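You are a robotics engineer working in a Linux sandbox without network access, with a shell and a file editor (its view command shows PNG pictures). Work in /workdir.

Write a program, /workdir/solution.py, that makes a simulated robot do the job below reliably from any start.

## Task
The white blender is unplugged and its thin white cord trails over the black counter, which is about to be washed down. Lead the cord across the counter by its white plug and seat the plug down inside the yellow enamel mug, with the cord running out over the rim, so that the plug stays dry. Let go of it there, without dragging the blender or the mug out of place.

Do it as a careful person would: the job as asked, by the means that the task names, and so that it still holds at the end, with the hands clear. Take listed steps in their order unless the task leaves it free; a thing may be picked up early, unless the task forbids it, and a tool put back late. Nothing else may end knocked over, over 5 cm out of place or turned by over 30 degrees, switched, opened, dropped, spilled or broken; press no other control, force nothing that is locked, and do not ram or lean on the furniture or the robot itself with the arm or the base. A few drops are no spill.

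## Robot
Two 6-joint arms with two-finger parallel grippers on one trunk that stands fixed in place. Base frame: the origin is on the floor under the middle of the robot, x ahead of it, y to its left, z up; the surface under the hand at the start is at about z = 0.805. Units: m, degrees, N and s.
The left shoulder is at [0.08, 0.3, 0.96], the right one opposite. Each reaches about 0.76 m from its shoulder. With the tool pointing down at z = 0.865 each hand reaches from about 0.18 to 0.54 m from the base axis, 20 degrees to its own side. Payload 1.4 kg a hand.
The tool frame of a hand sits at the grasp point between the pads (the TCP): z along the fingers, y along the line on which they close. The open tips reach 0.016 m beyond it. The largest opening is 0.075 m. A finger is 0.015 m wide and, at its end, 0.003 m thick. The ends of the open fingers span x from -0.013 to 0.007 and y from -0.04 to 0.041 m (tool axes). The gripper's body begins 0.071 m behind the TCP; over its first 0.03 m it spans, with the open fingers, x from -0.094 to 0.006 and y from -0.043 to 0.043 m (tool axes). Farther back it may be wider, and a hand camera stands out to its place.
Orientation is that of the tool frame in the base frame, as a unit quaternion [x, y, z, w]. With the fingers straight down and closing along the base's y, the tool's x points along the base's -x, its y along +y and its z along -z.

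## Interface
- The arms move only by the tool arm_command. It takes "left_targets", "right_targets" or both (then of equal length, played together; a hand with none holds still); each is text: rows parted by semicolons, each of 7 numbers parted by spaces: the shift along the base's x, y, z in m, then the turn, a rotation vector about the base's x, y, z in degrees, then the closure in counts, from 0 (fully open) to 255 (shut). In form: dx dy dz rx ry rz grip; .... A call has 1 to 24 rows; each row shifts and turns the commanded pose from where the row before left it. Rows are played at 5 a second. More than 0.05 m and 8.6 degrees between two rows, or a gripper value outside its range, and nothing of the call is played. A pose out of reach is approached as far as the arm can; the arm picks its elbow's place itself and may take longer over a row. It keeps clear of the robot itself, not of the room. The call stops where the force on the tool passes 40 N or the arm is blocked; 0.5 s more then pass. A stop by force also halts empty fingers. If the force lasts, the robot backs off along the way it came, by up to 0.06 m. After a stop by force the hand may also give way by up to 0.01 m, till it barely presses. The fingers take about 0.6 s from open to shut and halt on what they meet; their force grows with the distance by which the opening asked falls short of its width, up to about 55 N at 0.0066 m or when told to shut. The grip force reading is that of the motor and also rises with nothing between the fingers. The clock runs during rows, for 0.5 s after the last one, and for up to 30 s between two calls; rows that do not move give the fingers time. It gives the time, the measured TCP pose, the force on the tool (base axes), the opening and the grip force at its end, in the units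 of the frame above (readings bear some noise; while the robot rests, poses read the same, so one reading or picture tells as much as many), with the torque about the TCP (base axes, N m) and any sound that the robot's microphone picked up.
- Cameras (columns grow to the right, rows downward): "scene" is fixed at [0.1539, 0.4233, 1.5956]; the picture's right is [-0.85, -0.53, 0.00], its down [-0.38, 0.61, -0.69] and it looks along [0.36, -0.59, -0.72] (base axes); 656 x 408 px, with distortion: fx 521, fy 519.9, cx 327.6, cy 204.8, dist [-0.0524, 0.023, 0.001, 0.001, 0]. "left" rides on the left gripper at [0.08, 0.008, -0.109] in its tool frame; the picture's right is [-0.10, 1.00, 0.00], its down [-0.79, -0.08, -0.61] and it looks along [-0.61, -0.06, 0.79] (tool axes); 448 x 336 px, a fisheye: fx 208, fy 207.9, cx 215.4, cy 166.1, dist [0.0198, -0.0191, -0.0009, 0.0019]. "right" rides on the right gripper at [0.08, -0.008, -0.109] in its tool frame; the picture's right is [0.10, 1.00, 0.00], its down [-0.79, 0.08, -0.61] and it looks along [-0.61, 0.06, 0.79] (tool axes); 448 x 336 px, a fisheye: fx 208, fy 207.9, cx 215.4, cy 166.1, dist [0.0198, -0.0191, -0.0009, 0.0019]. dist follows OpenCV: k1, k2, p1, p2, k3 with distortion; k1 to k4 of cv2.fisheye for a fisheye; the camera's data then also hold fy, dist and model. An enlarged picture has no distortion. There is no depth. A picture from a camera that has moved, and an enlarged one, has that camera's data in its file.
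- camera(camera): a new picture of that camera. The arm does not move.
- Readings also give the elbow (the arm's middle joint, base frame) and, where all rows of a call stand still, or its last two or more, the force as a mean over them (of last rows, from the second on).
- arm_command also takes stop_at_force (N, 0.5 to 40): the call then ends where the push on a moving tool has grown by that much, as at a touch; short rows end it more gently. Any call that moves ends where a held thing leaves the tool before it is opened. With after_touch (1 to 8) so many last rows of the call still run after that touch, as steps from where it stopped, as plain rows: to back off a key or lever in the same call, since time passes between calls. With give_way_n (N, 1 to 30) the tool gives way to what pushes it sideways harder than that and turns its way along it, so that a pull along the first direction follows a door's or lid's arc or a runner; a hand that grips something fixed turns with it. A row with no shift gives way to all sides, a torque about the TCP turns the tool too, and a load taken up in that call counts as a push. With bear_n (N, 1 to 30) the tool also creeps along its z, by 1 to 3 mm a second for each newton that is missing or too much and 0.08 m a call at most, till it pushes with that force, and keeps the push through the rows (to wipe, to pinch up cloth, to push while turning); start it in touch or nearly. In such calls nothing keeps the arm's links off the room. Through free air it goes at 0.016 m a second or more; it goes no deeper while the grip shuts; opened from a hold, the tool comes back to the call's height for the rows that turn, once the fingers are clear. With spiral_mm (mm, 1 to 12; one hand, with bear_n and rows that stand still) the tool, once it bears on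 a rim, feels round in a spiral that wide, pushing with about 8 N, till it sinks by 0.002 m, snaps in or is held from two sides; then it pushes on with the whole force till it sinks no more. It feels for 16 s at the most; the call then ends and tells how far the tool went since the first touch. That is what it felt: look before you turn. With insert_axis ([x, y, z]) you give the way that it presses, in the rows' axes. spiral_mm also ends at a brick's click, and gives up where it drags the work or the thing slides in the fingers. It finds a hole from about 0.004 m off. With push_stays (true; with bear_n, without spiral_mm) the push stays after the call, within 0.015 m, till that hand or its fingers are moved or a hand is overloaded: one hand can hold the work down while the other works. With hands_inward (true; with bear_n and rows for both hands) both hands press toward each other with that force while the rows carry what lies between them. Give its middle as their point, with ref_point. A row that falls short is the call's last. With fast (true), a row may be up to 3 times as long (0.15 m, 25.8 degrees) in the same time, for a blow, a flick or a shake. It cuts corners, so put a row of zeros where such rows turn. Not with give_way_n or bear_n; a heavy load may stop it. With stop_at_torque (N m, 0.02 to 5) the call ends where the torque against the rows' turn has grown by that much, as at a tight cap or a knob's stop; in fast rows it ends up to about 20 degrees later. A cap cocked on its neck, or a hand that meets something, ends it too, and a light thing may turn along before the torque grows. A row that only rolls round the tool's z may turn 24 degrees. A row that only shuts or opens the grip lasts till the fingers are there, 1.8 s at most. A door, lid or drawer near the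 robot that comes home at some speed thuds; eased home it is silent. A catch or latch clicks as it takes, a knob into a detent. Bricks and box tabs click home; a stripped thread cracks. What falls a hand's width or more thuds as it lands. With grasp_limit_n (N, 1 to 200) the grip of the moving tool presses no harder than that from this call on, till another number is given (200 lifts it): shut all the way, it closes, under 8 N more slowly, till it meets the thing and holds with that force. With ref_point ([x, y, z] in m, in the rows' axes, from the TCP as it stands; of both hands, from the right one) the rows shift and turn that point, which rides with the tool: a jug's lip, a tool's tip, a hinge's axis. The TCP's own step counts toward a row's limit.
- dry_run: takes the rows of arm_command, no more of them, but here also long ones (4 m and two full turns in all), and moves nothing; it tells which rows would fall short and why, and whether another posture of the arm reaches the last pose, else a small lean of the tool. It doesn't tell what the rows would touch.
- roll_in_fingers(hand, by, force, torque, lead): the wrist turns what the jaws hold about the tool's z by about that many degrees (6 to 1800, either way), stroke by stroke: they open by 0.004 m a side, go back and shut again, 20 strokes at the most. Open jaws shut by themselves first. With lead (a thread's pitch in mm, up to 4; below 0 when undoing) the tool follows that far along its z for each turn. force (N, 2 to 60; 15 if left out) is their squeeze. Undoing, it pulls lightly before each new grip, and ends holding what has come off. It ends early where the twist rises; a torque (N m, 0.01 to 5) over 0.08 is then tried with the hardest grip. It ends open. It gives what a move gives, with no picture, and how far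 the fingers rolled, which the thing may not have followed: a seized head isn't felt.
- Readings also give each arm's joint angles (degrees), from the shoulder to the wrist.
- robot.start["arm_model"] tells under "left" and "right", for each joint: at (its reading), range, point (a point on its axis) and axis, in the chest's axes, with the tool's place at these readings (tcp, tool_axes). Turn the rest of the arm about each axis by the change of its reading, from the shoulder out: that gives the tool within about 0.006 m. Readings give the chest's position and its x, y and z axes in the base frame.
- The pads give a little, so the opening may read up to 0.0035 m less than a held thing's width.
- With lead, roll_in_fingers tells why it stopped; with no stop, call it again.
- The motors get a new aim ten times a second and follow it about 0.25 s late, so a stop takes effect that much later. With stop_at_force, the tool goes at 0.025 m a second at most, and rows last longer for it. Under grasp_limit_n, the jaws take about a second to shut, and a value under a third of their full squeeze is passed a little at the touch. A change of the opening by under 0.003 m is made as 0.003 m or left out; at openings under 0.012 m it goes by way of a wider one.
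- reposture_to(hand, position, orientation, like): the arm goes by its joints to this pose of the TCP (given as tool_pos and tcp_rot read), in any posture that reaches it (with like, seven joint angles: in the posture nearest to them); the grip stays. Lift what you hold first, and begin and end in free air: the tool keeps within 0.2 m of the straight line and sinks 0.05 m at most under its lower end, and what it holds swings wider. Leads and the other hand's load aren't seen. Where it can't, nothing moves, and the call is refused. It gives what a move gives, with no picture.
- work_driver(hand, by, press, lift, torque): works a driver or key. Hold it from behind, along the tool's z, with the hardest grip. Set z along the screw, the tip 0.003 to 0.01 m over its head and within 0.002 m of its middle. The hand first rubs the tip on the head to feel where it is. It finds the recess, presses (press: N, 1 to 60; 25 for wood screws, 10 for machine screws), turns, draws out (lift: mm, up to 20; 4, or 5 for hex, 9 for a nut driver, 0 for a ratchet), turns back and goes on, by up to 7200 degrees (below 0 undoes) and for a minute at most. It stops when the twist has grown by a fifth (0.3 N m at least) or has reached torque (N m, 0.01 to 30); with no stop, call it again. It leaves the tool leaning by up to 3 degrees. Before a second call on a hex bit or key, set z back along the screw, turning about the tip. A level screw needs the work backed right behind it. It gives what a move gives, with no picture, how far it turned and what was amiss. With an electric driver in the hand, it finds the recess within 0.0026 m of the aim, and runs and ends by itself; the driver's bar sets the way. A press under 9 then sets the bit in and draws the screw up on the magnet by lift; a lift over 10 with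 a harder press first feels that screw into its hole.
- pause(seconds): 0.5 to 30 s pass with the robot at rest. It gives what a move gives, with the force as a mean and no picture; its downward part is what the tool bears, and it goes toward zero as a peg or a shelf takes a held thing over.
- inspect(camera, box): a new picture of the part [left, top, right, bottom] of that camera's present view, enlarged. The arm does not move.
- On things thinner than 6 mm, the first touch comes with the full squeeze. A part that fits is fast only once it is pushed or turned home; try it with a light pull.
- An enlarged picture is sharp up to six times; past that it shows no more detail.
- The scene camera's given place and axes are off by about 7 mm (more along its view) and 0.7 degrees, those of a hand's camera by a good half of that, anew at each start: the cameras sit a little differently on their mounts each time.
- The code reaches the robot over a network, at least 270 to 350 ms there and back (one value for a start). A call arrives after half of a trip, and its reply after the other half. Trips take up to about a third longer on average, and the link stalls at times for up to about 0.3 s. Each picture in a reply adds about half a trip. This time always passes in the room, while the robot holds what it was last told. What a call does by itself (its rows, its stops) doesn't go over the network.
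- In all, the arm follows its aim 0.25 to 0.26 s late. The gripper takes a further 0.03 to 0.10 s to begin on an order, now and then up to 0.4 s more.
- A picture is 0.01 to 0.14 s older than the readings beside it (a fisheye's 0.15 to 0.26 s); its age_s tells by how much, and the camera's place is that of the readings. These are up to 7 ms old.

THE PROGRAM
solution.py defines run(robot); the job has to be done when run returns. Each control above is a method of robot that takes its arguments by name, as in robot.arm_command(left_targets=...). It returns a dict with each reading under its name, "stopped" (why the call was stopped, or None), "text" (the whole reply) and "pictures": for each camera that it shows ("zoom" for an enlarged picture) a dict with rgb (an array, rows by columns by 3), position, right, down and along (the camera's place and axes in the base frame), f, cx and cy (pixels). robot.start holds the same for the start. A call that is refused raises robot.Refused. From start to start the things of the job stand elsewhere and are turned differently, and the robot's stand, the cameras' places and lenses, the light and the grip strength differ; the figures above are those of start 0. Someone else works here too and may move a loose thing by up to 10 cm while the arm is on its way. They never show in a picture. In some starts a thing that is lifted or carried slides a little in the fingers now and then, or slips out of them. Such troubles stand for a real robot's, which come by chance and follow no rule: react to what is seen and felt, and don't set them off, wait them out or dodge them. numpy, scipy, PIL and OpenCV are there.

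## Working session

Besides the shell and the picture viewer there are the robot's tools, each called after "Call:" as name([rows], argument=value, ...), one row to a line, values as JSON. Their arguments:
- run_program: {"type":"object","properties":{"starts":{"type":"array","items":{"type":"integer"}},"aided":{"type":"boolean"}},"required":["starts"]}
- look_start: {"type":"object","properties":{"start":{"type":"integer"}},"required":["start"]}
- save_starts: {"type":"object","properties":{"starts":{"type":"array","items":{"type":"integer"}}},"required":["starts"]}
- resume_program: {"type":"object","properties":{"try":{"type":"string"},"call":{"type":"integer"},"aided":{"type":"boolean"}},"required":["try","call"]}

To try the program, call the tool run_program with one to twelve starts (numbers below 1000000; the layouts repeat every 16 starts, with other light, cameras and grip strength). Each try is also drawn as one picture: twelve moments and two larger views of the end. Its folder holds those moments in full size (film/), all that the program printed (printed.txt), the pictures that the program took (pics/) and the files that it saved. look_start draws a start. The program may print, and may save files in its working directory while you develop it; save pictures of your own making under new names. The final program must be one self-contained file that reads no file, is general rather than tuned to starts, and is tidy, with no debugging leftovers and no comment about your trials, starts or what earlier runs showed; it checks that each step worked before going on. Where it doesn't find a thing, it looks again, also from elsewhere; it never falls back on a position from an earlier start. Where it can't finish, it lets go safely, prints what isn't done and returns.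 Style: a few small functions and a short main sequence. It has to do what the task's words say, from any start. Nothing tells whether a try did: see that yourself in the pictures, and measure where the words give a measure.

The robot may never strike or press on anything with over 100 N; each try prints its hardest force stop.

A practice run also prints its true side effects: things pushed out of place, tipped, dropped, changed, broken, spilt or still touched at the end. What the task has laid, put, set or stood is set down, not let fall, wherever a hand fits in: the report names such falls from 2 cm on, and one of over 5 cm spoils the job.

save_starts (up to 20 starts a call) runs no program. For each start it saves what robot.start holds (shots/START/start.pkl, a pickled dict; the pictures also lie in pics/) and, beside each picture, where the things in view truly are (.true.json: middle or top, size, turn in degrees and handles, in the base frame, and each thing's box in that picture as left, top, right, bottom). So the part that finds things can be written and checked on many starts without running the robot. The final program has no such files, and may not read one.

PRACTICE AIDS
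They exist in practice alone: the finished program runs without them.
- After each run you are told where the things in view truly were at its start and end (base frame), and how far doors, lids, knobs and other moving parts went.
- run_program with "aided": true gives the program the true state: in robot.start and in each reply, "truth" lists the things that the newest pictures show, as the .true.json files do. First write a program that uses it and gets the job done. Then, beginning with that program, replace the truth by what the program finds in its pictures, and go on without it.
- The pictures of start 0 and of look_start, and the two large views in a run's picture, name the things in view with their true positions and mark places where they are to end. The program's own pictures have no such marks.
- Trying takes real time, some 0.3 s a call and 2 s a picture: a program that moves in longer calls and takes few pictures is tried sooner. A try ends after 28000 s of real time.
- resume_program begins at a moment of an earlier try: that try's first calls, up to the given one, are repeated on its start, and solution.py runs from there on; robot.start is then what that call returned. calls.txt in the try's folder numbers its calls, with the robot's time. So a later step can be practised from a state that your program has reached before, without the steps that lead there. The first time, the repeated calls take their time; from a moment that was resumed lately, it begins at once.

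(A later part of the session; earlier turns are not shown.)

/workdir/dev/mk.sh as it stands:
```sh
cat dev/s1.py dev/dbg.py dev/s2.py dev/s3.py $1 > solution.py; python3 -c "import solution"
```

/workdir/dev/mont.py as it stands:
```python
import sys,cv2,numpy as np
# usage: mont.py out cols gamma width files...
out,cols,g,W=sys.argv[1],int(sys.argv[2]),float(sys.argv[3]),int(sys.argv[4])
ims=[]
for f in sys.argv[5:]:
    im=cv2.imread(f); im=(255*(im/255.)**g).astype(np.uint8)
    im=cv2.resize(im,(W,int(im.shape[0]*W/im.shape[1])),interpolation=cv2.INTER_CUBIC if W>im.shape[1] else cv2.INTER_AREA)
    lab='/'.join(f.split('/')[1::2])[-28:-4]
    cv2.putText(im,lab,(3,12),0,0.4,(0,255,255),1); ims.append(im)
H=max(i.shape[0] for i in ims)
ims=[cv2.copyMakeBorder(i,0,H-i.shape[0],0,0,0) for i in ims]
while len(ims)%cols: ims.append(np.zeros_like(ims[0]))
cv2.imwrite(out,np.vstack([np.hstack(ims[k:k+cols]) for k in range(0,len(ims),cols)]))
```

Call:
run_program(starts=[304,305,306,307,308,309,310,311,312,313,314,315])

```text
start 304: the program ran to its end; ended at 95 s after 57 calls; force stops 0; side effects: none; picture: runs/028_start304/film.png
truly, at the start (base frame, m): blender plug middle [0.55, -0.153, 0.822], turned 95.0 degrees; enamel mug middle [0.559, 0.07, 0.845], turned 51.0 degrees; corner cupboard door bolt middle [0.372, 0.21, 0.657], slid to 0.0 (shut 0.0, open 0.03); slice of bread middle [0.449, -0.57, 0.825]; slice of bread middle [0.449, -0.57, 0.812]; coffee maker switch middle [0.7, 0.214, 0.821], turned to -12.0 degrees (shut -12.0, open 12.0); corner cupboard latch middle [0.37, 0.133, 0.604], turned to -0.0 degrees (shut 0.0, open 90.0); coffee carafe middle [0.762, 0.211, 0.904], turned -144.0 degrees; aluminium beaker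 middle [0.52, -0.685, 0.86], turned -90.0 degrees; sandwich press switch middle [0.629, -0.63, 0.833], turned to -7.0 degrees (shut -7.0, open 7.0); blender cord middle [0.79, -0.208, 0.815]; sandwich press plate middle [0.743, -0.52, 0.898], turned to -0.0 degrees (shut 0.0, open 100.0); blender dial middle [0.703, 0.001, 0.872], turned to 0.0 degrees (shut 0.0, open 100.0); sandwich press middle [0.766, -0.52, 0.839], turned -90.0 degrees; big water bottle middle [0.795, 0.447, 0.982], turned -84.0 degrees; coffee maker middle [0.81, 0.229, 0.955], turned -82.0 degrees
truly, at the end (base frame, m): blender plug middle [0.549, 0.075, 0.852], turned -163.0 degrees; enamel mug middle [0.563, 0.073, 0.845], turned 46.0 degrees; slice of bread middle [0.449, -0.57, 0.825]; slice of bread middle [0.449, -0.57, 0.812]; aluminium beaker middle [0.52, -0.685, 0.86], turned -90.0 degrees; sandwich press switch middle [0.629, -0.63, 0.833], turned to -7.0 degrees (shut -7.0, open 7.0); lid middle [0.795, 0.447, 1.155], turned -84.0 degrees; sandwich press plate middle [0.743, -0.52, 0.898], turned to -0.0 degrees (shut 0.0, open 100.0)
truly, parts that move: corner cupboard door bolt slides from 0 (shut) to 30 (open) mm: 0 at the start, 0 to 0 on the way, 0 at the end; coffee maker switch turns from -12 (shut) to 12 (open) degrees: -12 at the start, -12 to -12 on the way, -12 at the end; corner cupboard latch turns from 0 (shut) to 90 (open) degrees: -0 at the start, -0 to -0 on the way, -0 at the end; sandwich press switch turns from -7 (shut) to 7 (open) degrees: -7 at the start, -7 to -7 on the way, -7 at the end; sandwich press plate turns from 0 (shut) to 100 (open) degrees: -0 at the start, -0 to -0 on the way, -0 at the end; blender dial turns from 0 (shut) to 100 (open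) degrees: 0 at the start, 0 to 0 on the way, 0 at the end; blender rotor turns from 0 (shut) to 360 (open) degrees: 0 at the start, 0 to 0 on the way, 0 at the end; coffee maker lid turns from 0 (shut) to 93 (open) degrees: -0 at the start, -0 to -0 on the way, -0 at the end
The plug is in the mug.

start 305: the program ran to its end; ended at 96 s after 59 calls; force stops 0; side effects: none; picture: runs/028_start305/film.png
truly, at the start (base frame, m): blender plug middle [0.6, -0.103, 0.822], turned 95.0 degrees; enamel mug middle [0.55, 0.195, 0.845], turned 24.0 degrees; corner cupboard door bolt middle [0.422, 0.26, 0.657], slid to 0.0 (shut 0.0, open 0.03); slice of bread middle [0.499, -0.52, 0.825]; slice of bread middle [0.499, -0.52, 0.812]; corner cupboard latch middle [0.42, 0.183, 0.604], turned to -0.0 degrees (shut 0.0, open 90.0); coffee maker switch middle [0.75, 0.264, 0.821], turned to -12.0 degrees (shut -12.0, open 12.0); aluminium beaker middle [0.57, -0.635, 0.86], turned -90.0 degrees; sandwich press switch middle [0.679, -0.58, 0.833], turned to -7.0 degrees (shut -7.0, open 7.0); coffee carafe middle [0.812, 0.261, 0.904], turned -144.0 degrees; sandwich press plate middle [0.793, -0.47, 0.898], turned to -0.0 degrees (shut 0.0, open 100.0); blender dial middle [0.753, 0.051, 0.872], turned to 0.0 degrees (shut 0.0, open 100.0)
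truly, at the end (base frame, m): blender plug middle [0.533, 0.206, 0.846], turned -159.0 degrees; enamel mug middle [0.553, 0.198, 0.845], turned 17.0 degrees; slice of bread middle [0.499, -0.52, 0.825]; slice of bread middle [0.499, -0.52, 0.812]; aluminium beaker middle [0.57, -0.635, 0.86], turned -90.0 degrees; aluminium beaker middle [0.56, -0.72, 0.86], turned -90.0 degrees; sandwich press switch middle [0.679, -0.58, 0.833], turned to -7.0 degrees (shut -7.0, open 7.0)
truly, parts that move: corner cupboard door bolt slides from 0 (shut) to 30 (open) mm: 0 at the start, 0 to 0 on the way, 0 at the end; corner cupboard latch turns from 0 (shut) to 90 (open) degrees: -0 at the start, -0 to -0 on the way, -0 at the end; coffee maker switch turns from -12 (shut) to 12 (open) degrees: -12 at the start, -12 to -12 on the way, -12 at the end; sandwich press switch turns from -7 (shut) to 7 (open) degrees: -7 at the start, -7 to -7 on the way, -7 at the end; sandwich press plate turns from 0 (shut) to 100 (open) degrees: -0 at the start, -0 to -0 on the way, -0 at the end; blender dial turns from 0 (shut) to 100 (open) degrees: 0 at the start, 0 to 0 on the way, 0 at the end; blender rotor turns from 0 (shut) to 360 (open) degrees: 0 at the start, 0 to 0 on the way, 0 at the end; coffee maker lid turns from 0 (shut) to 93 (open) degrees: -0 at the start, -0 to -0 on the way, -0 at the end
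The plug is in the mug.

start 306: the program ran to its end; ended at 127 s after 82 calls; force stops 0; side effects: none; picture: runs/028_start306/film.png
truly, at the start (base frame, m): blender plug middle [0.6, -0.153, 0.822], turned 95.0 degrees; enamel mug middle [0.484, 0.075, 0.845], turned 158.0 degrees; corner cupboard door bolt middle [0.422, 0.21, 0.657], slid to 0.0 (shut 0.0, open 0.03); slice of bread middle [0.499, -0.57, 0.825]; slice of bread middle [0.499, -0.57, 0.812]; corner cupboard latch middle [0.42, 0.133, 0.604], turned to -0.0 degrees (shut 0.0, open 90.0); coffee maker switch middle [0.75, 0.214, 0.821], turned to -12.0 degrees (shut -12.0, open 12.0); aluminium beaker middle [0.57, -0.685, 0.86], turned -90.0 degrees; coffee carafe middle [0.812, 0.211, 0.904], turned -144.0 degrees; sandwich press switch middle [0.679, -0.63, 0.833], turned to -7.0 degrees (shut -7.0, open 7.0)
truly, at the end (base frame, m): blender plug middle [0.494, 0.082, 0.848], turned -148.0 degrees; enamel mug middle [0.487, 0.078, 0.845], turned 155.0 degrees; slice of bread middle [0.499, -0.57, 0.825]; slice of bread middle [0.499, -0.57, 0.812]; aluminium beaker middle [0.57, -0.685, 0.86], turned -90.0 degrees
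truly, parts that move: corner cupboard door bolt slides from 0 (shut) to 30 (open) mm: 0 at the start, 0 to 0 on the way, 0 at the end; corner cupboard latch turns from 0 (shut) to 90 (open) degrees: -0 at the start, -0 to -0 on the way, -0 at the end; coffee maker switch turns from -12 (shut) to 12 (open) degrees: -12 at the start, -12 to -12 on the way, -12 at the end; sandwich press switch turns from -7 (shut) to 7 (open) degrees: -7 at the start, -7 to -7 on the way, -7 at the end; blender dial turns from 0 (shut) to 100 (open) degrees: 0 at the start, 0 to 0 on the way, 0 at the end; blender rotor turns from 0 (shut) to 360 (open) degrees: 0 at the start, 0 to 0 on the way, 0 at the end; sandwich press plate turns from 0 (shut) to 100 (open) degrees: -0 at the start, -0 to -0 on the way, -0 at the end; coffee maker lid turns from 0 (shut) to 93 (open) degrees: -0 at the start, -0 to -0 on the way, -0 at the end
Trying again: stopped in row 6 (right hand): the held thing left the tool; the commanded pose is now the measured one
The plug is in the mug.

start 307: the program ran to its end; ended at 90 s after 57 calls; force stops 0; side effects: none; picture: runs/028_start307/film.png
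truly, at the start (base frame, m): blender plug middle [0.65, -0.053, 0.822], turned 106.0 degrees; enamel mug middle [0.637, 0.114, 0.845], turned 82.0 degrees; slice of bread middle [0.549, -0.47, 0.825]; slice of bread middle [0.549, -0.47, 0.812]; corner cupboard door bolt middle [0.472, 0.31, 0.657], slid to 0.0 (shut 0.0, open 0.03); corner cupboard latch middle [0.47, 0.233, 0.604], turned to -0.0 degrees (shut 0.0, open 90.0); aluminium beaker middle [0.62, -0.585, 0.86], turned -90.0 degrees; sandwich press switch middle [0.729, -0.53, 0.833], turned to -7.0 degrees (shut -7.0, open 7.0); coffee maker switch middle [0.8, 0.314, 0.821], turned to -12.0 degrees (shut -12.0, open 12.0); aluminium beaker middle [0.61, -0.67, 0.86], turned -90.0 degrees
truly, at the end (base frame, m): blender plug middle [0.635, 0.113, 0.854], turned -158.0 degrees; enamel mug middle [0.638, 0.116, 0.845], turned 78.0 degrees; slice of bread middle [0.549, -0.47, 0.825]; slice of bread middle [0.549, -0.47, 0.812]; aluminium beaker middle [0.62, -0.585, 0.86], turned -90.0 degrees; aluminium beaker middle [0.61, -0.67, 0.86], turned -90.0 degrees
truly, parts that move: corner cupboard door bolt slides from 0 (shut) to 30 (open) mm: 0 at the start, 0 to 0 on the way, 0 at the end; corner cupboard latch turns from 0 (shut) to 90 (open) degrees: -0 at the start, -0 to -0 on the way, -0 at the end; sandwich press switch turns from -7 (shut) to 7 (open) degrees: -7 at the start, -7 to -7 on the way, -7 at the end; coffee maker switch turns from -12 (shut) to 12 (open) degrees: -12 at the start, -12 to -12 on the way, -12 at the end; blender dial turns from 0 (shut) to 100 (open) degrees: 0 at the start, 0 to 0 on the way, 0 at the end; blender rotor turns from 0 (shut) to 360 (open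) degrees: 0 at the start, 0 to 0 on the way, 0 at the end; sandwich press plate turns from 0 (shut) to 100 (open) degrees: -0 at the start, -0 to -0 on the way, -0 at the end; coffee maker lid turns from 0 (shut) to 93 (open) degrees: -0 at the start, -0 to -0 on the way, -0 at the end
The plug is in the mug.

start 308: the program ran to its end; ended at 98 s after 58 calls; force stops 0; side effects: none; picture: runs/028_start308/film.png
truly, at the start (base frame, m): blender plug middle [0.55, -0.103, 0.822], turned 95.0 degrees; enamel mug middle [0.464, 0.153, 0.845], turned -41.0 degrees; corner cupboard door bolt middle [0.372, 0.26, 0.657], slid to 0.0 (shut 0.0, open 0.03); slice of bread middle [0.449, -0.52, 0.825]; slice of bread middle [0.449, -0.52, 0.812]; corner cupboard latch middle [0.37, 0.183, 0.604], turned to -0.0 degrees (shut 0.0, open 90.0); coffee maker switch middle [0.7, 0.264, 0.821], turned to -12.0 degrees (shut -12.0, open 12.0); aluminium beaker middle [0.52, -0.635, 0.86], turned -90.0 degrees; sandwich press switch middle [0.629, -0.58, 0.833], turned to -7.0 degrees (shut -7.0, open 7.0); coffee carafe middle [0.762, 0.261, 0.904], turned -144.0 degrees; sandwich press plate middle [0.743, -0.47, 0.898], turned to -0.0 degrees (shut 0.0, open 100.0); blender dial middle [0.703, 0.051, 0.872], turned to 0.0 degrees (shut 0.0, open 100.0); sandwich press middle [0.766, -0.47, 0.839], turned -90.0 degrees; blender cord middle [0.79, -0.158, 0.815]; aluminium beaker middle [0.51, -0.72, 0.86], turned -90.0 degrees; coffee maker middle [0.81, 0.279, 0.955], turned -82.0 degrees
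truly, at the end (base frame, m): blender plug middle [0.451, 0.182, 0.851], turned -151.0 degrees; enamel mug middle [0.464, 0.156, 0.845], turned -50.0 degrees; slice of bread middle [0.449, -0.52, 0.825]; slice of bread middle [0.449, -0.52, 0.812]; aluminium beaker middle [0.52, -0.635, 0.86], turned -90.0 degrees; aluminium beaker middle [0.51, -0.72, 0.86], turned -90.0 degrees; sandwich press switch middle [0.629, -0.58, 0.833], turned to -7.0 degrees (shut -7.0, open 7.0); sandwich press plate middle [0.743, -0.47, 0.898], turned to -0.0 degrees (shut 0.0, open 100.0); lid middle [0.795, 0.497, 1.155], turned -84.0 degrees
truly, parts that move: corner cupboard door bolt slides from 0 (shut) to 30 (open) mm: 0 at the start, 0 to 0 on the way, 0 at the end; corner cupboard latch turns from 0 (shut) to 90 (open) degrees: -0 at the start, -0 to -0 on the way, -0 at the end; coffee maker switch turns from -12 (shut) to 12 (open) degrees: -12 at the start, -12 to -12 on the way, -12 at the end; sandwich press switch turns from -7 (shut) to 7 (open) degrees: -7 at the start, -7 to -7 on the way, -7 at the end; sandwich press plate turns from 0 (shut) to 100 (open) degrees: -0 at the start, -0 to -0 on the way, -0 at the end; blender dial turns from 0 (shut) to 100 (open) degrees: 0 at the start, 0 to 0 on the way, 0 at the end; blender rotor turns from 0 (shut) to 360 (open) degrees: 0 at the start, 0 to 0 on the way, 0 at the end; coffee maker lid turns from 0 (shut) to 93 (open) degrees: -0 at the start, -0 to -0 on the way, -0 at the end
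The plug is in the mug.

start 309: the program ran to its end; ended at 102 s after 63 calls; force stops 0; side effects: none; picture: runs/028_start309/film.png
truly, at the start (base frame, m): blender plug middle [0.6, -0.103, 0.822], turned 95.0 degrees; enamel mug middle [0.507, 0.136, 0.845], turned 72.0 degrees; corner cupboard door bolt middle [0.422, 0.26, 0.657], slid to 0.0 (shut 0.0, open 0.03); slice of bread middle [0.499, -0.52, 0.825]; slice of bread middle [0.499, -0.52, 0.812]; corner cupboard latch middle [0.42, 0.183, 0.604], turned to -0.0 degrees (shut 0.0, open 90.0); coffee maker switch middle [0.75, 0.264, 0.821], turned to -12.0 degrees (shut -12.0, open 12.0); aluminium beaker middle [0.57, -0.635, 0.86], turned -90.0 degrees; sandwich press switch middle [0.679, -0.58, 0.833], turned to -7.0 degrees (shut -7.0, open 7.0); coffee carafe middle [0.812, 0.261, 0.904], turned -144.0 degrees; sandwich press plate middle [0.793, -0.47, 0.898], turned to -0.0 degrees (shut 0.0, open 100.0); blender dial middle [0.753, 0.051, 0.872], turned to 0.0 degrees (shut 0.0, open 100.0)
truly, at the end (base frame, m): blender plug middle [0.503, 0.14, 0.854], turned -145.0 degrees; enamel mug middle [0.512, 0.143, 0.845], turned 61.0 degrees; slice of bread middle [0.499, -0.52, 0.825]; slice of bread middle [0.499, -0.52, 0.812]; aluminium beaker middle [0.57, -0.635, 0.86], turned -90.0 degrees; aluminium beaker middle [0.56, -0.72, 0.86], turned -90.0 degrees; sandwich press switch middle [0.679, -0.58, 0.833], turned to -7.0 degrees (shut -7.0, open 7.0)
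truly, parts that move: corner cupboard door bolt slides from 0 (shut) to 30 (open) mm: 0 at the start, 0 to 0 on the way, 0 at the end; corner cupboard latch turns from 0 (shut) to 90 (open) degrees: -0 at the start, -0 to -0 on the way, -0 at the end; coffee maker switch turns from -12 (shut) to 12 (open) degrees: -12 at the start, -12 to -12 on the way, -12 at the end; sandwich press switch turns from -7 (shut) to 7 (open) degrees: -7 at the start, -7 to -7 on the way, -7 at the end; sandwich press plate turns from 0 (shut) to 100 (open) degrees: -0 at the start, -0 to -0 on the way, -0 at the end; blender dial turns from 0 (shut) to 100 (open) degrees: 0 at the start, 0 to 0 on the way, 0 at the end; blender rotor turns from 0 (shut) to 360 (open) degrees: 0 at the start, 0 to 0 on the way, 0 at the end; coffee maker lid turns from 0 (shut) to 93 (open) degrees: -0 at the start, -0 to -0 on the way, -0 at the end
The plug is in the mug.

start 310: the program ran to its end; ended at 223 s after 145 calls; force stops 0; side effects: none; picture: runs/028_start310/film.png
truly, at the start (base frame, m): blender plug middle [0.65, -0.053, 0.822], turned 95.0 degrees; enamel mug middle [0.569, 0.177, 0.845], turned 3.0 degrees; slice of bread middle [0.549, -0.47, 0.825]; slice of bread middle [0.549, -0.47, 0.812]; corner cupboard door bolt middle [0.472, 0.31, 0.657], slid to 0.0 (shut 0.0, open 0.03); corner cupboard latch middle [0.47, 0.233, 0.604], turned to -0.0 degrees (shut 0.0, open 90.0); aluminium beaker middle [0.62, -0.585, 0.86], turned -90.0 degrees; coffee maker switch middle [0.8, 0.314, 0.821], turned to -12.0 degrees (shut -12.0, open 12.0); sandwich press switch middle [0.729, -0.53, 0.833], turned to -7.0 degrees (shut -7.0, open 7.0); aluminium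 beaker middle [0.61, -0.67, 0.86], turned -90.0 degrees
truly, at the end (base frame, m): blender plug middle [0.65, -0.053, 0.822], turned 95.0 degrees; enamel mug middle [0.569, 0.177, 0.845], turned 3.0 degrees; blender dial middle [0.803, 0.101, 0.872], turned to 0.0 degrees (shut 0.0, open 100.0); blender cord middle [0.89, -0.108, 0.815]; blender rotor middle [0.9, 0.115, 0.987], turned to 0.0 degrees (shut 0.0, open 360.0); blender middle [0.9, 0.115, 0.893], turned -82.0 degrees; blender jug middle [0.897, 0.145, 1.079], turned 96.0 degrees; sandwich press cord middle [0.995, -0.212, 0.884]; blender lid middle [0.9, 0.114, 1.203], turned -81.0 degrees; sandwich press plate middle [0.843, -0.42, 0.898], turned to -0.0 degrees (shut 0.0, open 100.0); coffee maker switch middle [0.8, 0.314, 0.821], turned to -12.0 degrees (shut -12.0, open 12.0); sandwich press middle [0.866, -0.42, 0.839], turned -90.0 degrees; coffee carafe middle [0.862, 0.311, 0.904], turned -144.0 degrees; slice of bread middle [0.549, -0.47, 0.825]; sandwich press plug middle [1.038, -0.29, 1.04], turned -90.0 degrees; slice of bread middle [0.549, -0.47, 0.812]
truly, parts that move: corner cupboard door bolt slides from 0 (shut) to 30 (open) mm: 0 at the start, 0 to 0 on the way, 0 at the end; corner cupboard latch turns from 0 (shut) to 90 (open) degrees: -0 at the start, -0 to -0 on the way, -0 at the end; coffee maker switch turns from -12 (shut) to 12 (open) degrees: -12 at the start, -12 to -12 on the way, -12 at the end; sandwich press switch turns from -7 (shut) to 7 (open) degrees: -7 at the start, -7 to -7 on the way, -7 at the end; blender dial turns from 0 (shut) to 100 (open) degrees: 0 at the start, 0 to 0 on the way, 0 at the end; blender rotor turns from 0 (shut) to 360 (open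) degrees: 0 at the start, 0 to 0 on the way, 0 at the end; sandwich press plate turns from 0 (shut) to 100 (open) degrees: -0 at the start, -0 to -0 on the way, -0 at the end
Trying again: the plug is not where it was
Trying again: the plug is not where it was
Trying again: the plug is not where it was
Trying again: the plug is not where it was
Trying again: the plug is not where it was
Trying again: the plug is not where it was
Trying again: the plug is not where it was
Not done: the plug is not seated in the mug.

start 311: the program ran to its end; ended at 94 s after 57 calls; force stops 0; side effects: none; picture: runs/028_start311/film.png
truly, at the start (base frame, m): blender plug middle [0.6, -0.053, 0.822], turned 95.0 degrees; enamel mug middle [0.469, 0.164, 0.845], turned 153.0 degrees; slice of bread middle [0.499, -0.47, 0.825]; slice of bread middle [0.499, -0.47, 0.812]; corner cupboard door bolt middle [0.422, 0.31, 0.657], slid to 0.0 (shut 0.0, open 0.03); corner cupboard latch middle [0.42, 0.233, 0.604], turned to -0.0 degrees (shut 0.0, open 90.0); aluminium beaker middle [0.57, -0.585, 0.86], turned -90.0 degrees; coffee maker switch middle [0.75, 0.314, 0.821], turned to -12.0 degrees (shut -12.0, open 12.0); sandwich press switch middle [0.679, -0.53, 0.833], turned to -7.0 degrees (shut -7.0, open 7.0); aluminium beaker middle [0.56, -0.67, 0.86], turned -90.0 degrees; blender dial middle [0.753, 0.101, 0.872], turned to 0.0 degrees (shut 0.0, open 100.0); sandwich press plate middle [0.793, -0.42, 0.898], turned to -0.0 degrees (shut 0.0, open 100.0); coffee carafe middle [0.812, 0.311, 0.904], turned -144.0 degrees; sandwich press middle [0.816, -0.42, 0.839], turned -90.0 degrees
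truly, at the end (base frame, m): blender plug middle [0.481, 0.174, 0.848], turned -143.0 degrees; enamel mug middle [0.472, 0.172, 0.845], turned 146.0 degrees; slice of bread middle [0.499, -0.47, 0.825]; slice of bread middle [0.499, -0.47, 0.812]; aluminium beaker middle [0.57, -0.585, 0.86], turned -90.0 degrees; aluminium beaker middle [0.56, -0.67, 0.86], turned -90.0 degrees; sandwich press switch middle [0.679, -0.53, 0.833], turned to -7.0 degrees (shut -7.0, open 7.0)
truly, parts that move: corner cupboard door bolt slides from 0 (shut) to 30 (open) mm: 0 at the start, 0 to 0 on the way, 0 at the end; corner cupboard latch turns from 0 (shut) to 90 (open) degrees: -0 at the start, -0 to -0 on the way, -0 at the end; coffee maker switch turns from -12 (shut) to 12 (open) degrees: -12 at the start, -12 to -12 on the way, -12 at the end; sandwich press switch turns from -7 (shut) to 7 (open) degrees: -7 at the start, -7 to -7 on the way, -7 at the end; blender dial turns from 0 (shut) to 100 (open) degrees: 0 at the start, 0 to 0 on the way, 0 at the end; sandwich press plate turns from 0 (shut) to 100 (open) degrees: -0 at the start, -0 to -0 on the way, -0 at the end; blender rotor turns from 0 (shut) to 360 (open) degrees: 0 at the start, 0 to 0 on the way, 0 at the end; coffee maker lid turns from 0 (shut) to 93 (open) degrees: -0 at the start, -0 to -0 on the way, -0 at the end
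The plug is in the mug.

start 312: the program ran to its end; ended at 93 s after 59 calls; force stops 0; side effects: none; picture: runs/028_start312/film.png
truly, at the start (base frame, m): blender plug middle [0.55, -0.102, 0.822], turned -78.0 degrees; enamel mug middle [0.613, -0.001, 0.845], turned -134.0 degrees; corner cupboard door bolt middle [0.372, 0.26, 0.657], slid to 0.0 (shut 0.0, open 0.03); slice of bread middle [0.449, -0.52, 0.825]; slice of bread middle [0.449, -0.52, 0.812]; corner cupboard latch middle [0.37, 0.183, 0.604], turned to -0.0 degrees (shut 0.0, open 90.0); coffee maker switch middle [0.7, 0.264, 0.821], turned to -12.0 degrees (shut -12.0, open 12.0); aluminium beaker middle [0.52, -0.635, 0.86], turned -90.0 degrees; sandwich press switch middle [0.629, -0.58, 0.833], turned to -7.0 degrees (shut -7.0, open 7.0); coffee carafe middle [0.762, 0.261, 0.904], turned -144.0 degrees; sandwich press plate middle [0.743, -0.47, 0.898], turned to -0.0 degrees (shut 0.0, open 100.0); blender dial middle [0.703, 0.051, 0.872], turned to 0.0 degrees (shut 0.0, open 100.0); sandwich press middle [0.766, -0.47, 0.839], turned -90.0 degrees; blender cord middle [0.71, -0.004, 0.831]; aluminium beaker middle [0.51, -0.72, 0.86], turned -90.0 degrees; coffee maker middle [0.81, 0.279, 0.955], turned -82.0 degrees
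truly, at the end (base frame, m): blender plug middle [0.625, 0.003, 0.833], turned 155.0 degrees; enamel mug middle [0.613, -0.002, 0.845], turned -135.0 degrees; slice of bread middle [0.449, -0.52, 0.825]; slice of bread middle [0.449, -0.52, 0.812]; aluminium beaker middle [0.52, -0.635, 0.86], turned -90.0 degrees; aluminium beaker middle [0.51, -0.72, 0.86], turned -90.0 degrees; sandwich press switch middle [0.629, -0.58, 0.833], turned to -7.0 degrees (shut -7.0, open 7.0); sandwich press plate middle [0.743, -0.47, 0.898], turned to -0.0 degrees (shut 0.0, open 100.0); lid middle [0.795, 0.497, 1.155], turned -84.0 degrees
truly, parts that move: corner cupboard door bolt slides from 0 (shut) to 30 (open) mm: 0 at the start, 0 to 0 on the way, 0 at the end; corner cupboard latch turns from 0 (shut) to 90 (open) degrees: -0 at the start, -0 to -0 on the way, -0 at the end; coffee maker switch turns from -12 (shut) to 12 (open) degrees: -12 at the start, -12 to -12 on the way, -12 at the end; sandwich press switch turns from -7 (shut) to 7 (open) degrees: -7 at the start, -7 to -7 on the way, -7 at the end; sandwich press plate turns from 0 (shut) to 100 (open) degrees: -0 at the start, -0 to -0 on the way, -0 at the end; blender dial turns from 0 (shut) to 100 (open) degrees: 0 at the start, 0 to 0 on the way, 0 at the end; blender rotor turns from 0 (shut) to 360 (open) degrees: 0 at the start, 0 to 0 on the way, 0 at the end; coffee maker lid turns from 0 (shut) to 93 (open) degrees: -0 at the start, -0 to -0 on the way, -0 at the end
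The plug is in the mug.

start 313: the program ran to its end; ended at 92 s after 57 calls; force stops 0; side effects: none; picture: runs/028_start313/film.png
truly, at the start (base frame, m): blender plug middle [0.55, -0.053, 0.822], turned 95.0 degrees; enamel mug middle [0.533, 0.211, 0.845], turned -43.0 degrees; slice of bread middle [0.449, -0.47, 0.825]; slice of bread middle [0.449, -0.47, 0.812]; corner cupboard door bolt middle [0.372, 0.31, 0.657], slid to 0.0 (shut 0.0, open 0.03); corner cupboard latch middle [0.37, 0.233, 0.604], turned to -0.0 degrees (shut 0.0, open 90.0); aluminium beaker middle [0.52, -0.585, 0.86], turned -90.0 degrees; coffee maker switch middle [0.7, 0.314, 0.821], turned to -12.0 degrees (shut -12.0, open 12.0); sandwich press switch middle [0.629, -0.53, 0.833], turned to -7.0 degrees (shut -7.0, open 7.0); blender dial middle [0.703, 0.101, 0.872], turned to 0.0 degrees (shut 0.0, open 100.0); sandwich press plate middle [0.743, -0.42, 0.898], turned to -0.0 degrees (shut 0.0, open 100.0); coffee carafe middle [0.762, 0.311, 0.904], turned -144.0 degrees; aluminium beaker middle [0.51, -0.67, 0.86], turned -90.0 degrees; sandwich press middle [0.766, -0.42, 0.839], turned -90.0 degrees; coffee maker middle [0.81, 0.329, 0.955], turned -82.0 degrees; blender middle [0.8, 0.115, 0.893], turned -82.0 degrees
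truly, at the end (base frame, m): blender plug middle [0.52, 0.237, 0.848], turned -162.0 degrees; enamel mug middle [0.533, 0.214, 0.845], turned -47.0 degrees; slice of bread middle [0.449, -0.47, 0.825]; slice of bread middle [0.449, -0.47, 0.812]; aluminium beaker middle [0.52, -0.585, 0.86], turned -90.0 degrees; aluminium beaker middle [0.51, -0.67, 0.86], turned -90.0 degrees; sandwich press switch middle [0.629, -0.53, 0.833], turned to -7.0 degrees (shut -7.0, open 7.0); sandwich press plate middle [0.743, -0.42, 0.898], turned to -0.0 degrees (shut 0.0, open 100.0); corner cupboard door bolt middle [0.372, 0.31, 0.657], slid to 0.0 (shut 0.0, open 0.03); coffee maker switch middle [0.7, 0.314, 0.821], turned to -12.0 degrees (shut -12.0, open 12.0)
truly, parts that move: corner cupboard door bolt slides from 0 (shut) to 30 (open) mm: 0 at the start, 0 to 0 on the way, 0 at the end; corner cupboard latch turns from 0 (shut) to 90 (open) degrees: -0 at the start, -0 to -0 on the way, -0 at the end; coffee maker switch turns from -12 (shut) to 12 (open) degrees: -12 at the start, -12 to -12 on the way, -12 at the end; sandwich press switch turns from -7 (shut) to 7 (open) degrees: -7 at the start, -7 to -7 on the way, -7 at the end; blender dial turns from 0 (shut) to 100 (open) degrees: 0 at the start, 0 to 0 on the way, 0 at the end; sandwich press plate turns from 0 (shut) to 100 (open) degrees: -0 at the start, -0 to -0 on the way, -0 at the end; blender rotor turns from 0 (shut) to 360 (open) degrees: 0 at the start, 0 to 0 on the way, 0 at the end; coffee maker lid turns from 0 (shut) to 93 (open) degrees: -0 at the start, -0 to -0 on the way, -0 at the end
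The plug is in the mug.

start 314: the program ran to its end; ended at 94 s after 58 calls; force stops 0; side effects: none; picture: runs/028_start314/film.png
truly, at the start (base frame, m): blender plug middle [0.6, -0.103, 0.822], turned 81.0 degrees; enamel mug middle [0.621, 0.059, 0.845], turned 42.0 degrees; corner cupboard door bolt middle [0.422, 0.26, 0.657], slid to 0.0 (shut 0.0, open 0.03); slice of bread middle [0.499, -0.52, 0.825]; slice of bread middle [0.499, -0.52, 0.812]; corner cupboard latch middle [0.42, 0.183, 0.604], turned to -0.0 degrees (shut 0.0, open 90.0); aluminium beaker middle [0.57, -0.635, 0.86], turned -90.0 degrees; sandwich press switch middle [0.679, -0.58, 0.833], turned to -7.0 degrees (shut -7.0, open 7.0); coffee carafe middle [0.812, 0.261, 0.904], turned -144.0 degrees; sandwich press plate middle [0.793, -0.47, 0.898], turned to -0.0 degrees (shut 0.0, open 100.0); blender dial middle [0.753, 0.051, 0.872], turned to 0.0 degrees (shut 0.0, open 100.0)
truly, at the end (base frame, m): blender plug middle [0.6, 0.062, 0.839], turned -163.0 degrees; enamel mug middle [0.621, 0.06, 0.845], turned 37.0 degrees; slice of bread middle [0.499, -0.52, 0.825]; slice of bread middle [0.499, -0.52, 0.812]; aluminium beaker middle [0.57, -0.635, 0.86], turned -90.0 degrees; aluminium beaker middle [0.56, -0.72, 0.86], turned -90.0 degrees
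truly, parts that move: corner cupboard door bolt slides from 0 (shut) to 30 (open) mm: 0 at the start, 0 to 0 on the way, 0 at the end; corner cupboard latch turns from 0 (shut) to 90 (open) degrees: -0 at the start, -0 to -0 on the way, -0 at the end; sandwich press switch turns from -7 (shut) to 7 (open) degrees: -7 at the start, -7 to -7 on the way, -7 at the end; sandwich press plate turns from 0 (shut) to 100 (open) degrees: -0 at the start, -0 to -0 on the way, -0 at the end; blender dial turns from 0 (shut) to 100 (open) degrees: 0 at the start, 0 to 0 on the way, 0 at the end; blender rotor turns from 0 (shut) to 360 (open) degrees: 0 at the start, 0 to 0 on the way, 0 at the end; coffee maker lid turns from 0 (shut) to 93 (open) degrees: -0 at the start, -0 to -0 on the way, -0 at the end; coffee maker switch turns from -12 (shut) to 12 (open) degrees: -12 at the start, -12 to -12 on the way, -12 at the end
The plug is in the mug.

start 315: the program ran to its end; ended at 93 s after 57 calls; force stops 0; side effects: none; picture: runs/028_start315/film.png
truly, at the start (base frame, m): blender plug middle [0.6, -0.153, 0.822], turned 95.0 degrees; enamel mug middle [0.582, 0.065, 0.845], turned -102.0 degrees; corner cupboard door bolt middle [0.422, 0.21, 0.657], slid to 0.0 (shut 0.0, open 0.03); slice of bread middle [0.499, -0.57, 0.825]; slice of bread middle [0.499, -0.57, 0.812]; corner cupboard latch middle [0.42, 0.133, 0.604], turned to -0.0 degrees (shut 0.0, open 90.0); coffee maker switch middle [0.75, 0.214, 0.821], turned to -12.0 degrees (shut -12.0, open 12.0); aluminium beaker middle [0.57, -0.685, 0.86], turned -90.0 degrees; coffee carafe middle [0.812, 0.211, 0.904], turned -144.0 degrees; sandwich press switch middle [0.679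, -0.63, 0.833], turned to -7.0 degrees (shut -7.0, open 7.0)
truly, at the end (base frame, m): blender plug middle [0.587, 0.097, 0.853], turned -163.0 degrees; enamel mug middle [0.581, 0.068, 0.845], turned -106.0 degrees; slice of bread middle [0.499, -0.57, 0.825]; slice of bread middle [0.499, -0.57, 0.812]; aluminium beaker middle [0.57, -0.685, 0.86], turned -90.0 degrees
truly, parts that move: corner cupboard door bolt slides from 0 (shut) to 30 (open) mm: 0 at the start, 0 to 0 on the way, 0 at the end; corner cupboard latch turns from 0 (shut) to 90 (open) degrees: -0 at the start, -0 to -0 on the way, -0 at the end; coffee maker switch turns from -12 (shut) to 12 (open) degrees: -12 at the start, -12 to -12 on the way, -12 at the end; sandwich press switch turns from -7 (shut) to 7 (open) degrees: -7 at the start, -7 to -7 on the way, -7 at the end; blender dial turns from 0 (shut) to 100 (open) degrees: 0 at the start, 0 to 0 on the way, 0 at the end; blender rotor turns from 0 (shut) to 360 (open) degrees: 0 at the start, 0 to 0 on the way, 0 at the end; sandwich press plate turns from 0 (shut) to 100 (open) degrees: -0 at the start, -0 to -0 on the way, -0 at the end; coffee maker lid turns from 0 (shut) to 93 (open) degrees: -0 at the start, -0 to -0 on the way, -0 at the end
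The plug is in the mug.
```

```bash
cd /workdir && ls runs/028_start310 runs/028_start310/pics | head -70 && head -c 3500 runs/028_start310/calls.txt && cat dev/v.py
```

```text
runs/028_start310:
calls.txt
film
film.png
pics
printed.txt
solution.py

runs/028_start310/pics:
000_left.json
000_left.png
000_right.json
000_right.png
000_scene.json
000_scene.png
005_zoom.json
005_zoom.png
007_right.json
007_right.png
008_zoom.json
008_zoom.png
009_right.json
009_right.png
011_zoom.json
011_zoom.png
015_zoom.json
015_zoom.png
020_zoom.json
020_zoom.png
024_zoom.json
024_zoom.png
030_right.json
030_right.png
031_zoom.json
031_zoom.png
032_right.json
032_right.png
034_zoom.json
034_zoom.png
038_zoom.json
038_zoom.png
043_zoom.json
043_zoom.png
047_zoom.json
047_zoom.png
053_right.json
053_right.png
054_zoom.json
054_zoom.png
055_right.json
055_right.png
057_zoom.json
057_zoom.png
061_zoom.json
061_zoom.png
066_zoom.json
066_zoom.png
070_zoom.json
070_zoom.png
076_right.json
076_right.png
077_zoom.json
077_zoom.png
078_right.json
078_right.png
080_zoom.json
080_zoom.png
084_zoom.json
084_zoom.png
089_zoom.json
1 1.9 s arm_command
2 4.2 s arm_command
3 7.9 s arm_command
4 8.2 s inspect
5 11.3 s arm_command
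6 11.7 s camera
7 12.2 s inspect
8 13.2 s camera
9 13.9 s inspect
10 18.2 s arm_command
11 19.6 s arm_command
12 20.1 s inspect
13 23.2 s arm_command
14 24.9 s arm_command
15 26.5 s arm_command
16 26.9 s inspect
17 28.7 s arm_command
18 30.0 s arm_command
19 30.4 s inspect
20 32.3 s arm_command
21 36.4 s arm_command
22 37.5 s arm_command
23 39.8 s arm_command
24 40.2 s camera
25 40.8 s inspect
26 41.8 s camera
27 42.4 s inspect
28 46.5 s arm_command
29 48.0 s arm_command
30 48.4 s inspect
31 51.5 s arm_command
32 53.2 s arm_command
33 54.9 s arm_command
34 55.3 s inspect
35 57.1 s arm_command
36 58.6 s arm_command
37 59.0 s inspect
38 60.9 s arm_command
39 65.2 s arm_command
40 66.2 s arm_command
41 68.6 s arm_command
42 69.0 s camera
43 69.5 s inspect
44 70.6 s camera
45 71.2 s inspect
46 75.1 s arm_command
47 76.6 s arm_command
48 77.0 s inspect
49 80.1 s arm_command
50 81.8 s arm_command
51 83.5 s arm_command
52 83.9 s inspect
53 85.7 s arm_command
54 87.0 s arm_command
55 87.4 s inspect
56 89.3 s arm_command
57 93.3 s arm_command
58 94.3 s arm_command
59 96.7 s arm_command
60 97.1 s camera
61 97.6 s inspect
62 98.6 s camera
63 99.2 s inspect
64 103.2 s arm_command
65 104.8 s arm_command
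66 105.2 s inspect
67 108.3 s arm_command
68 109.9 s arm_command
69 111.6 s arm_command
70 112.1 s inspect
71 113.8 s arm_command
72 115.3 s arm_command
73 115.7 s inspect
74 117.2 s arm_command
75 117.7 s inspect
76 119.5 s arm_command
77 119.9 s inspect
78 121.8 s arm_command
79 125.8 s arm_command
80 126.9 s arm_command
81 129.2 s arm_command
82 129.6 s camera
83 130.1 s inspect
84 131.0 s camera
85 131.7 s inspect
86 135.7 s arm_command
87 137.2 s arm_command
88 137.6 s inspect
89 140.7 s arm_command
90 142.4 s arm_command
91 144.1 s arm_command
92 144.4 s inspect
93 146.2 s arm_command
94 147.7 s arm_command
95 148.0 s inspect
96 149.9 s arm_command
97 154.1 s arm_command
98 155.2 s arm_command
99 157.5 s arm_command
100 157.9 s camera
101 158.4 s inspect
102 159.4 s camera
103 160.0 s inspect
104 163.8 s arm_command
105 165.3 s arm_command
106 165.7 s inspect
107 168.9 s arm_command
108 170.6 s arm_command
109 172.3 s arm_command
110 172.7 s inspect
111 174.4 s arm_command
112 175.8 s arm_command
113 176.2 s inspect
114 177.8 s arm_command
115 178.1 s inspect
116 179.9 s arm_command
117 180.2 s inspect
118 182.0 s arm_command
119 182.4 s inspect
120 184.2 s arm_command
121 184.6 s inspect
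122 186.5 s arm_command
123 190.6 s arm_command
124 191.7 s arm_command
125 194.0 s arm_command
126 194.4 s camera
127 195.0 s inspect
128 195.9 s camera
129 196.6 s inspect
130 200.3 s arm_command
131 201.8 s arm_command
132 202.2 s inspect
133 205.3 s arm_command
134 207.0 s arm_command
135 208.8 s arm_command
136 209.2 s inspect
137 210.9 s arm_command
138 212.4 s arm_command
139 212.8 s inspect
140 214.3 s arm_command
141 214.7 s inspect
142 216.4 s arm_command
143 216.8 s inspect
144 218.7 s arm_command
145 222.8 s arm_command
import glob,json,os,sys
# usage: v.py cols scene|hand run:idx,idx ...
out=[]
for a in sys.argv[3:]:
    r,_,ix=a.partition(':')
    fs=sorted(glob.glob(f'runs/{r}/pics/*zoom.png'))
    fs=[f for f in fs if (json.load(open(f[:-4]+'.json'))['position'][2]>1.28)==(sys.argv[2]=='scene')]
    out+=[fs[int(i)] for i in ix.split(',') if -len(fs)<=int(i)<len(fs)] if ix else fs
os.system(f'python3 dev/mont.py viz/a.png {sys.argv[1]} 0.65 {1500//int(sys.argv[1])} '+' '.join(out))
```

View /workdir/runs/028_start310/film.png

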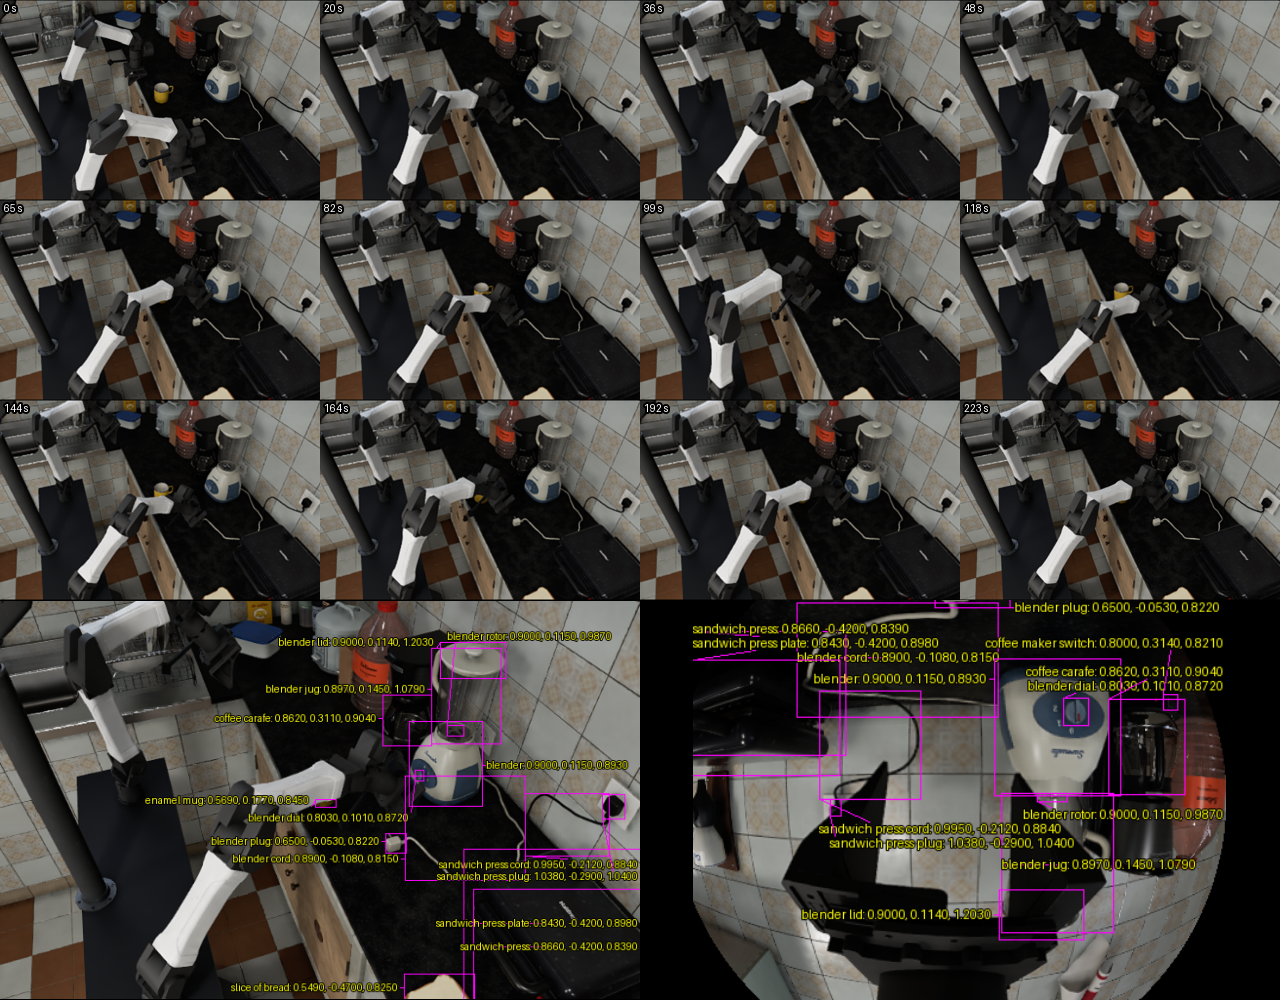

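```bash
cd /workdir && cp solution.py dev/final_v1.py && sh dev/mk.sh && python3 dev/v.py 4 hand 028_start310:0,1,2,3,4,5,6,7,8,9,10,11
```

```text
(no output)
```

Call:
run_program(starts=[310], aided=true)

```text
start 310: the program ran to its end; ended at 209 s after 136 calls; force stops 0; side effects: none; picture: runs/029_start310/film.png
truly, at the start (base frame, m): blender plug middle [0.65, -0.053, 0.822], turned 95.0 degrees; enamel mug middle [0.569, 0.177, 0.845], turned 3.0 degrees; slice of bread middle [0.549, -0.47, 0.825]; slice of bread middle [0.549, -0.47, 0.812]; corner cupboard door bolt middle [0.472, 0.31, 0.657], slid to 0.0 (shut 0.0, open 0.03); corner cupboard latch middle [0.47, 0.233, 0.604], turned to -0.0 degrees (shut 0.0, open 90.0); aluminium beaker middle [0.62, -0.585, 0.86], turned -90.0 degrees; coffee maker switch middle [0.8, 0.314, 0.821], turned to -12.0 degrees (shut -12.0, open 12.0); sandwich press switch middle [0.729, -0.53, 0.833], turned to -7.0 degrees (shut -7.0, open 7.0); aluminium beaker middle [0.61, -0.67, 0.86], turned -90.0 degrees
truly, at the end (base frame, m): blender plug middle [0.65, -0.053, 0.822], turned 95.0 degrees; enamel mug middle [0.569, 0.177, 0.845], turned 3.0 degrees; blender dial middle [0.803, 0.101, 0.872], turned to 0.0 degrees (shut 0.0, open 100.0); blender cord middle [0.89, -0.108, 0.815]; blender rotor middle [0.9, 0.115, 0.987], turned to 0.0 degrees (shut 0.0, open 360.0); blender middle [0.9, 0.115, 0.893], turned -82.0 degrees; blender jug middle [0.897, 0.145, 1.079], turned 96.0 degrees; sandwich press cord middle [0.995, -0.212, 0.884]; blender lid middle [0.9, 0.114, 1.203], turned -81.0 degrees; sandwich press plate middle [0.843, -0.42, 0.898], turned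 to -0.0 degrees (shut 0.0, open 100.0); coffee maker switch middle [0.8, 0.314, 0.821], turned to -12.0 degrees (shut -12.0, open 12.0); sandwich press middle [0.866, -0.42, 0.839], turned -90.0 degrees; coffee carafe middle [0.862, 0.311, 0.904], turned -144.0 degrees; sandwich press plug middle [1.038, -0.29, 1.04], turned -90.0 degrees; slice of bread middle [0.549, -0.47, 0.825]; slice of bread middle [0.549, -0.47, 0.812]
truly, parts that move: corner cupboard door bolt slides from 0 (shut) to 30 (open) mm: 0 at the start, 0 to 0 on the way, 0 at the end; corner cupboard latch turns from 0 (shut) to 90 (open) degrees: -0 at the start, -0 to -0 on the way, -0 at the end; coffee maker switch turns from -12 (shut) to 12 (open) degrees: -12 at the start, -12 to -12 on the way, -12 at the end; sandwich press switch turns from -7 (shut) to 7 (open) degrees: -7 at the start, -7 to -7 on the way, -7 at the end; blender dial turns from 0 (shut) to 100 (open) degrees: 0 at the start, 0 to 0 on the way, 0 at the end; blender rotor turns from 0 (shut) to 360 (open) degrees: 0 at the start, 0 to 0 on the way, 0 at the end; sandwich press plate turns from 0 (shut) to 100 (open) degrees: -0 at the start, -0 to -0 on the way, -0 at the end
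Trying again: the plug is not where it was
Trying again: the plug is not where it was
Trying again: the plug is not where it was
Trying again: the plug is not where it was
Trying again: the plug is not where it was
Trying again: the plug is not where it was
Trying again: the plug is not where it was
Not done: the plug is not seated in the mug.
```

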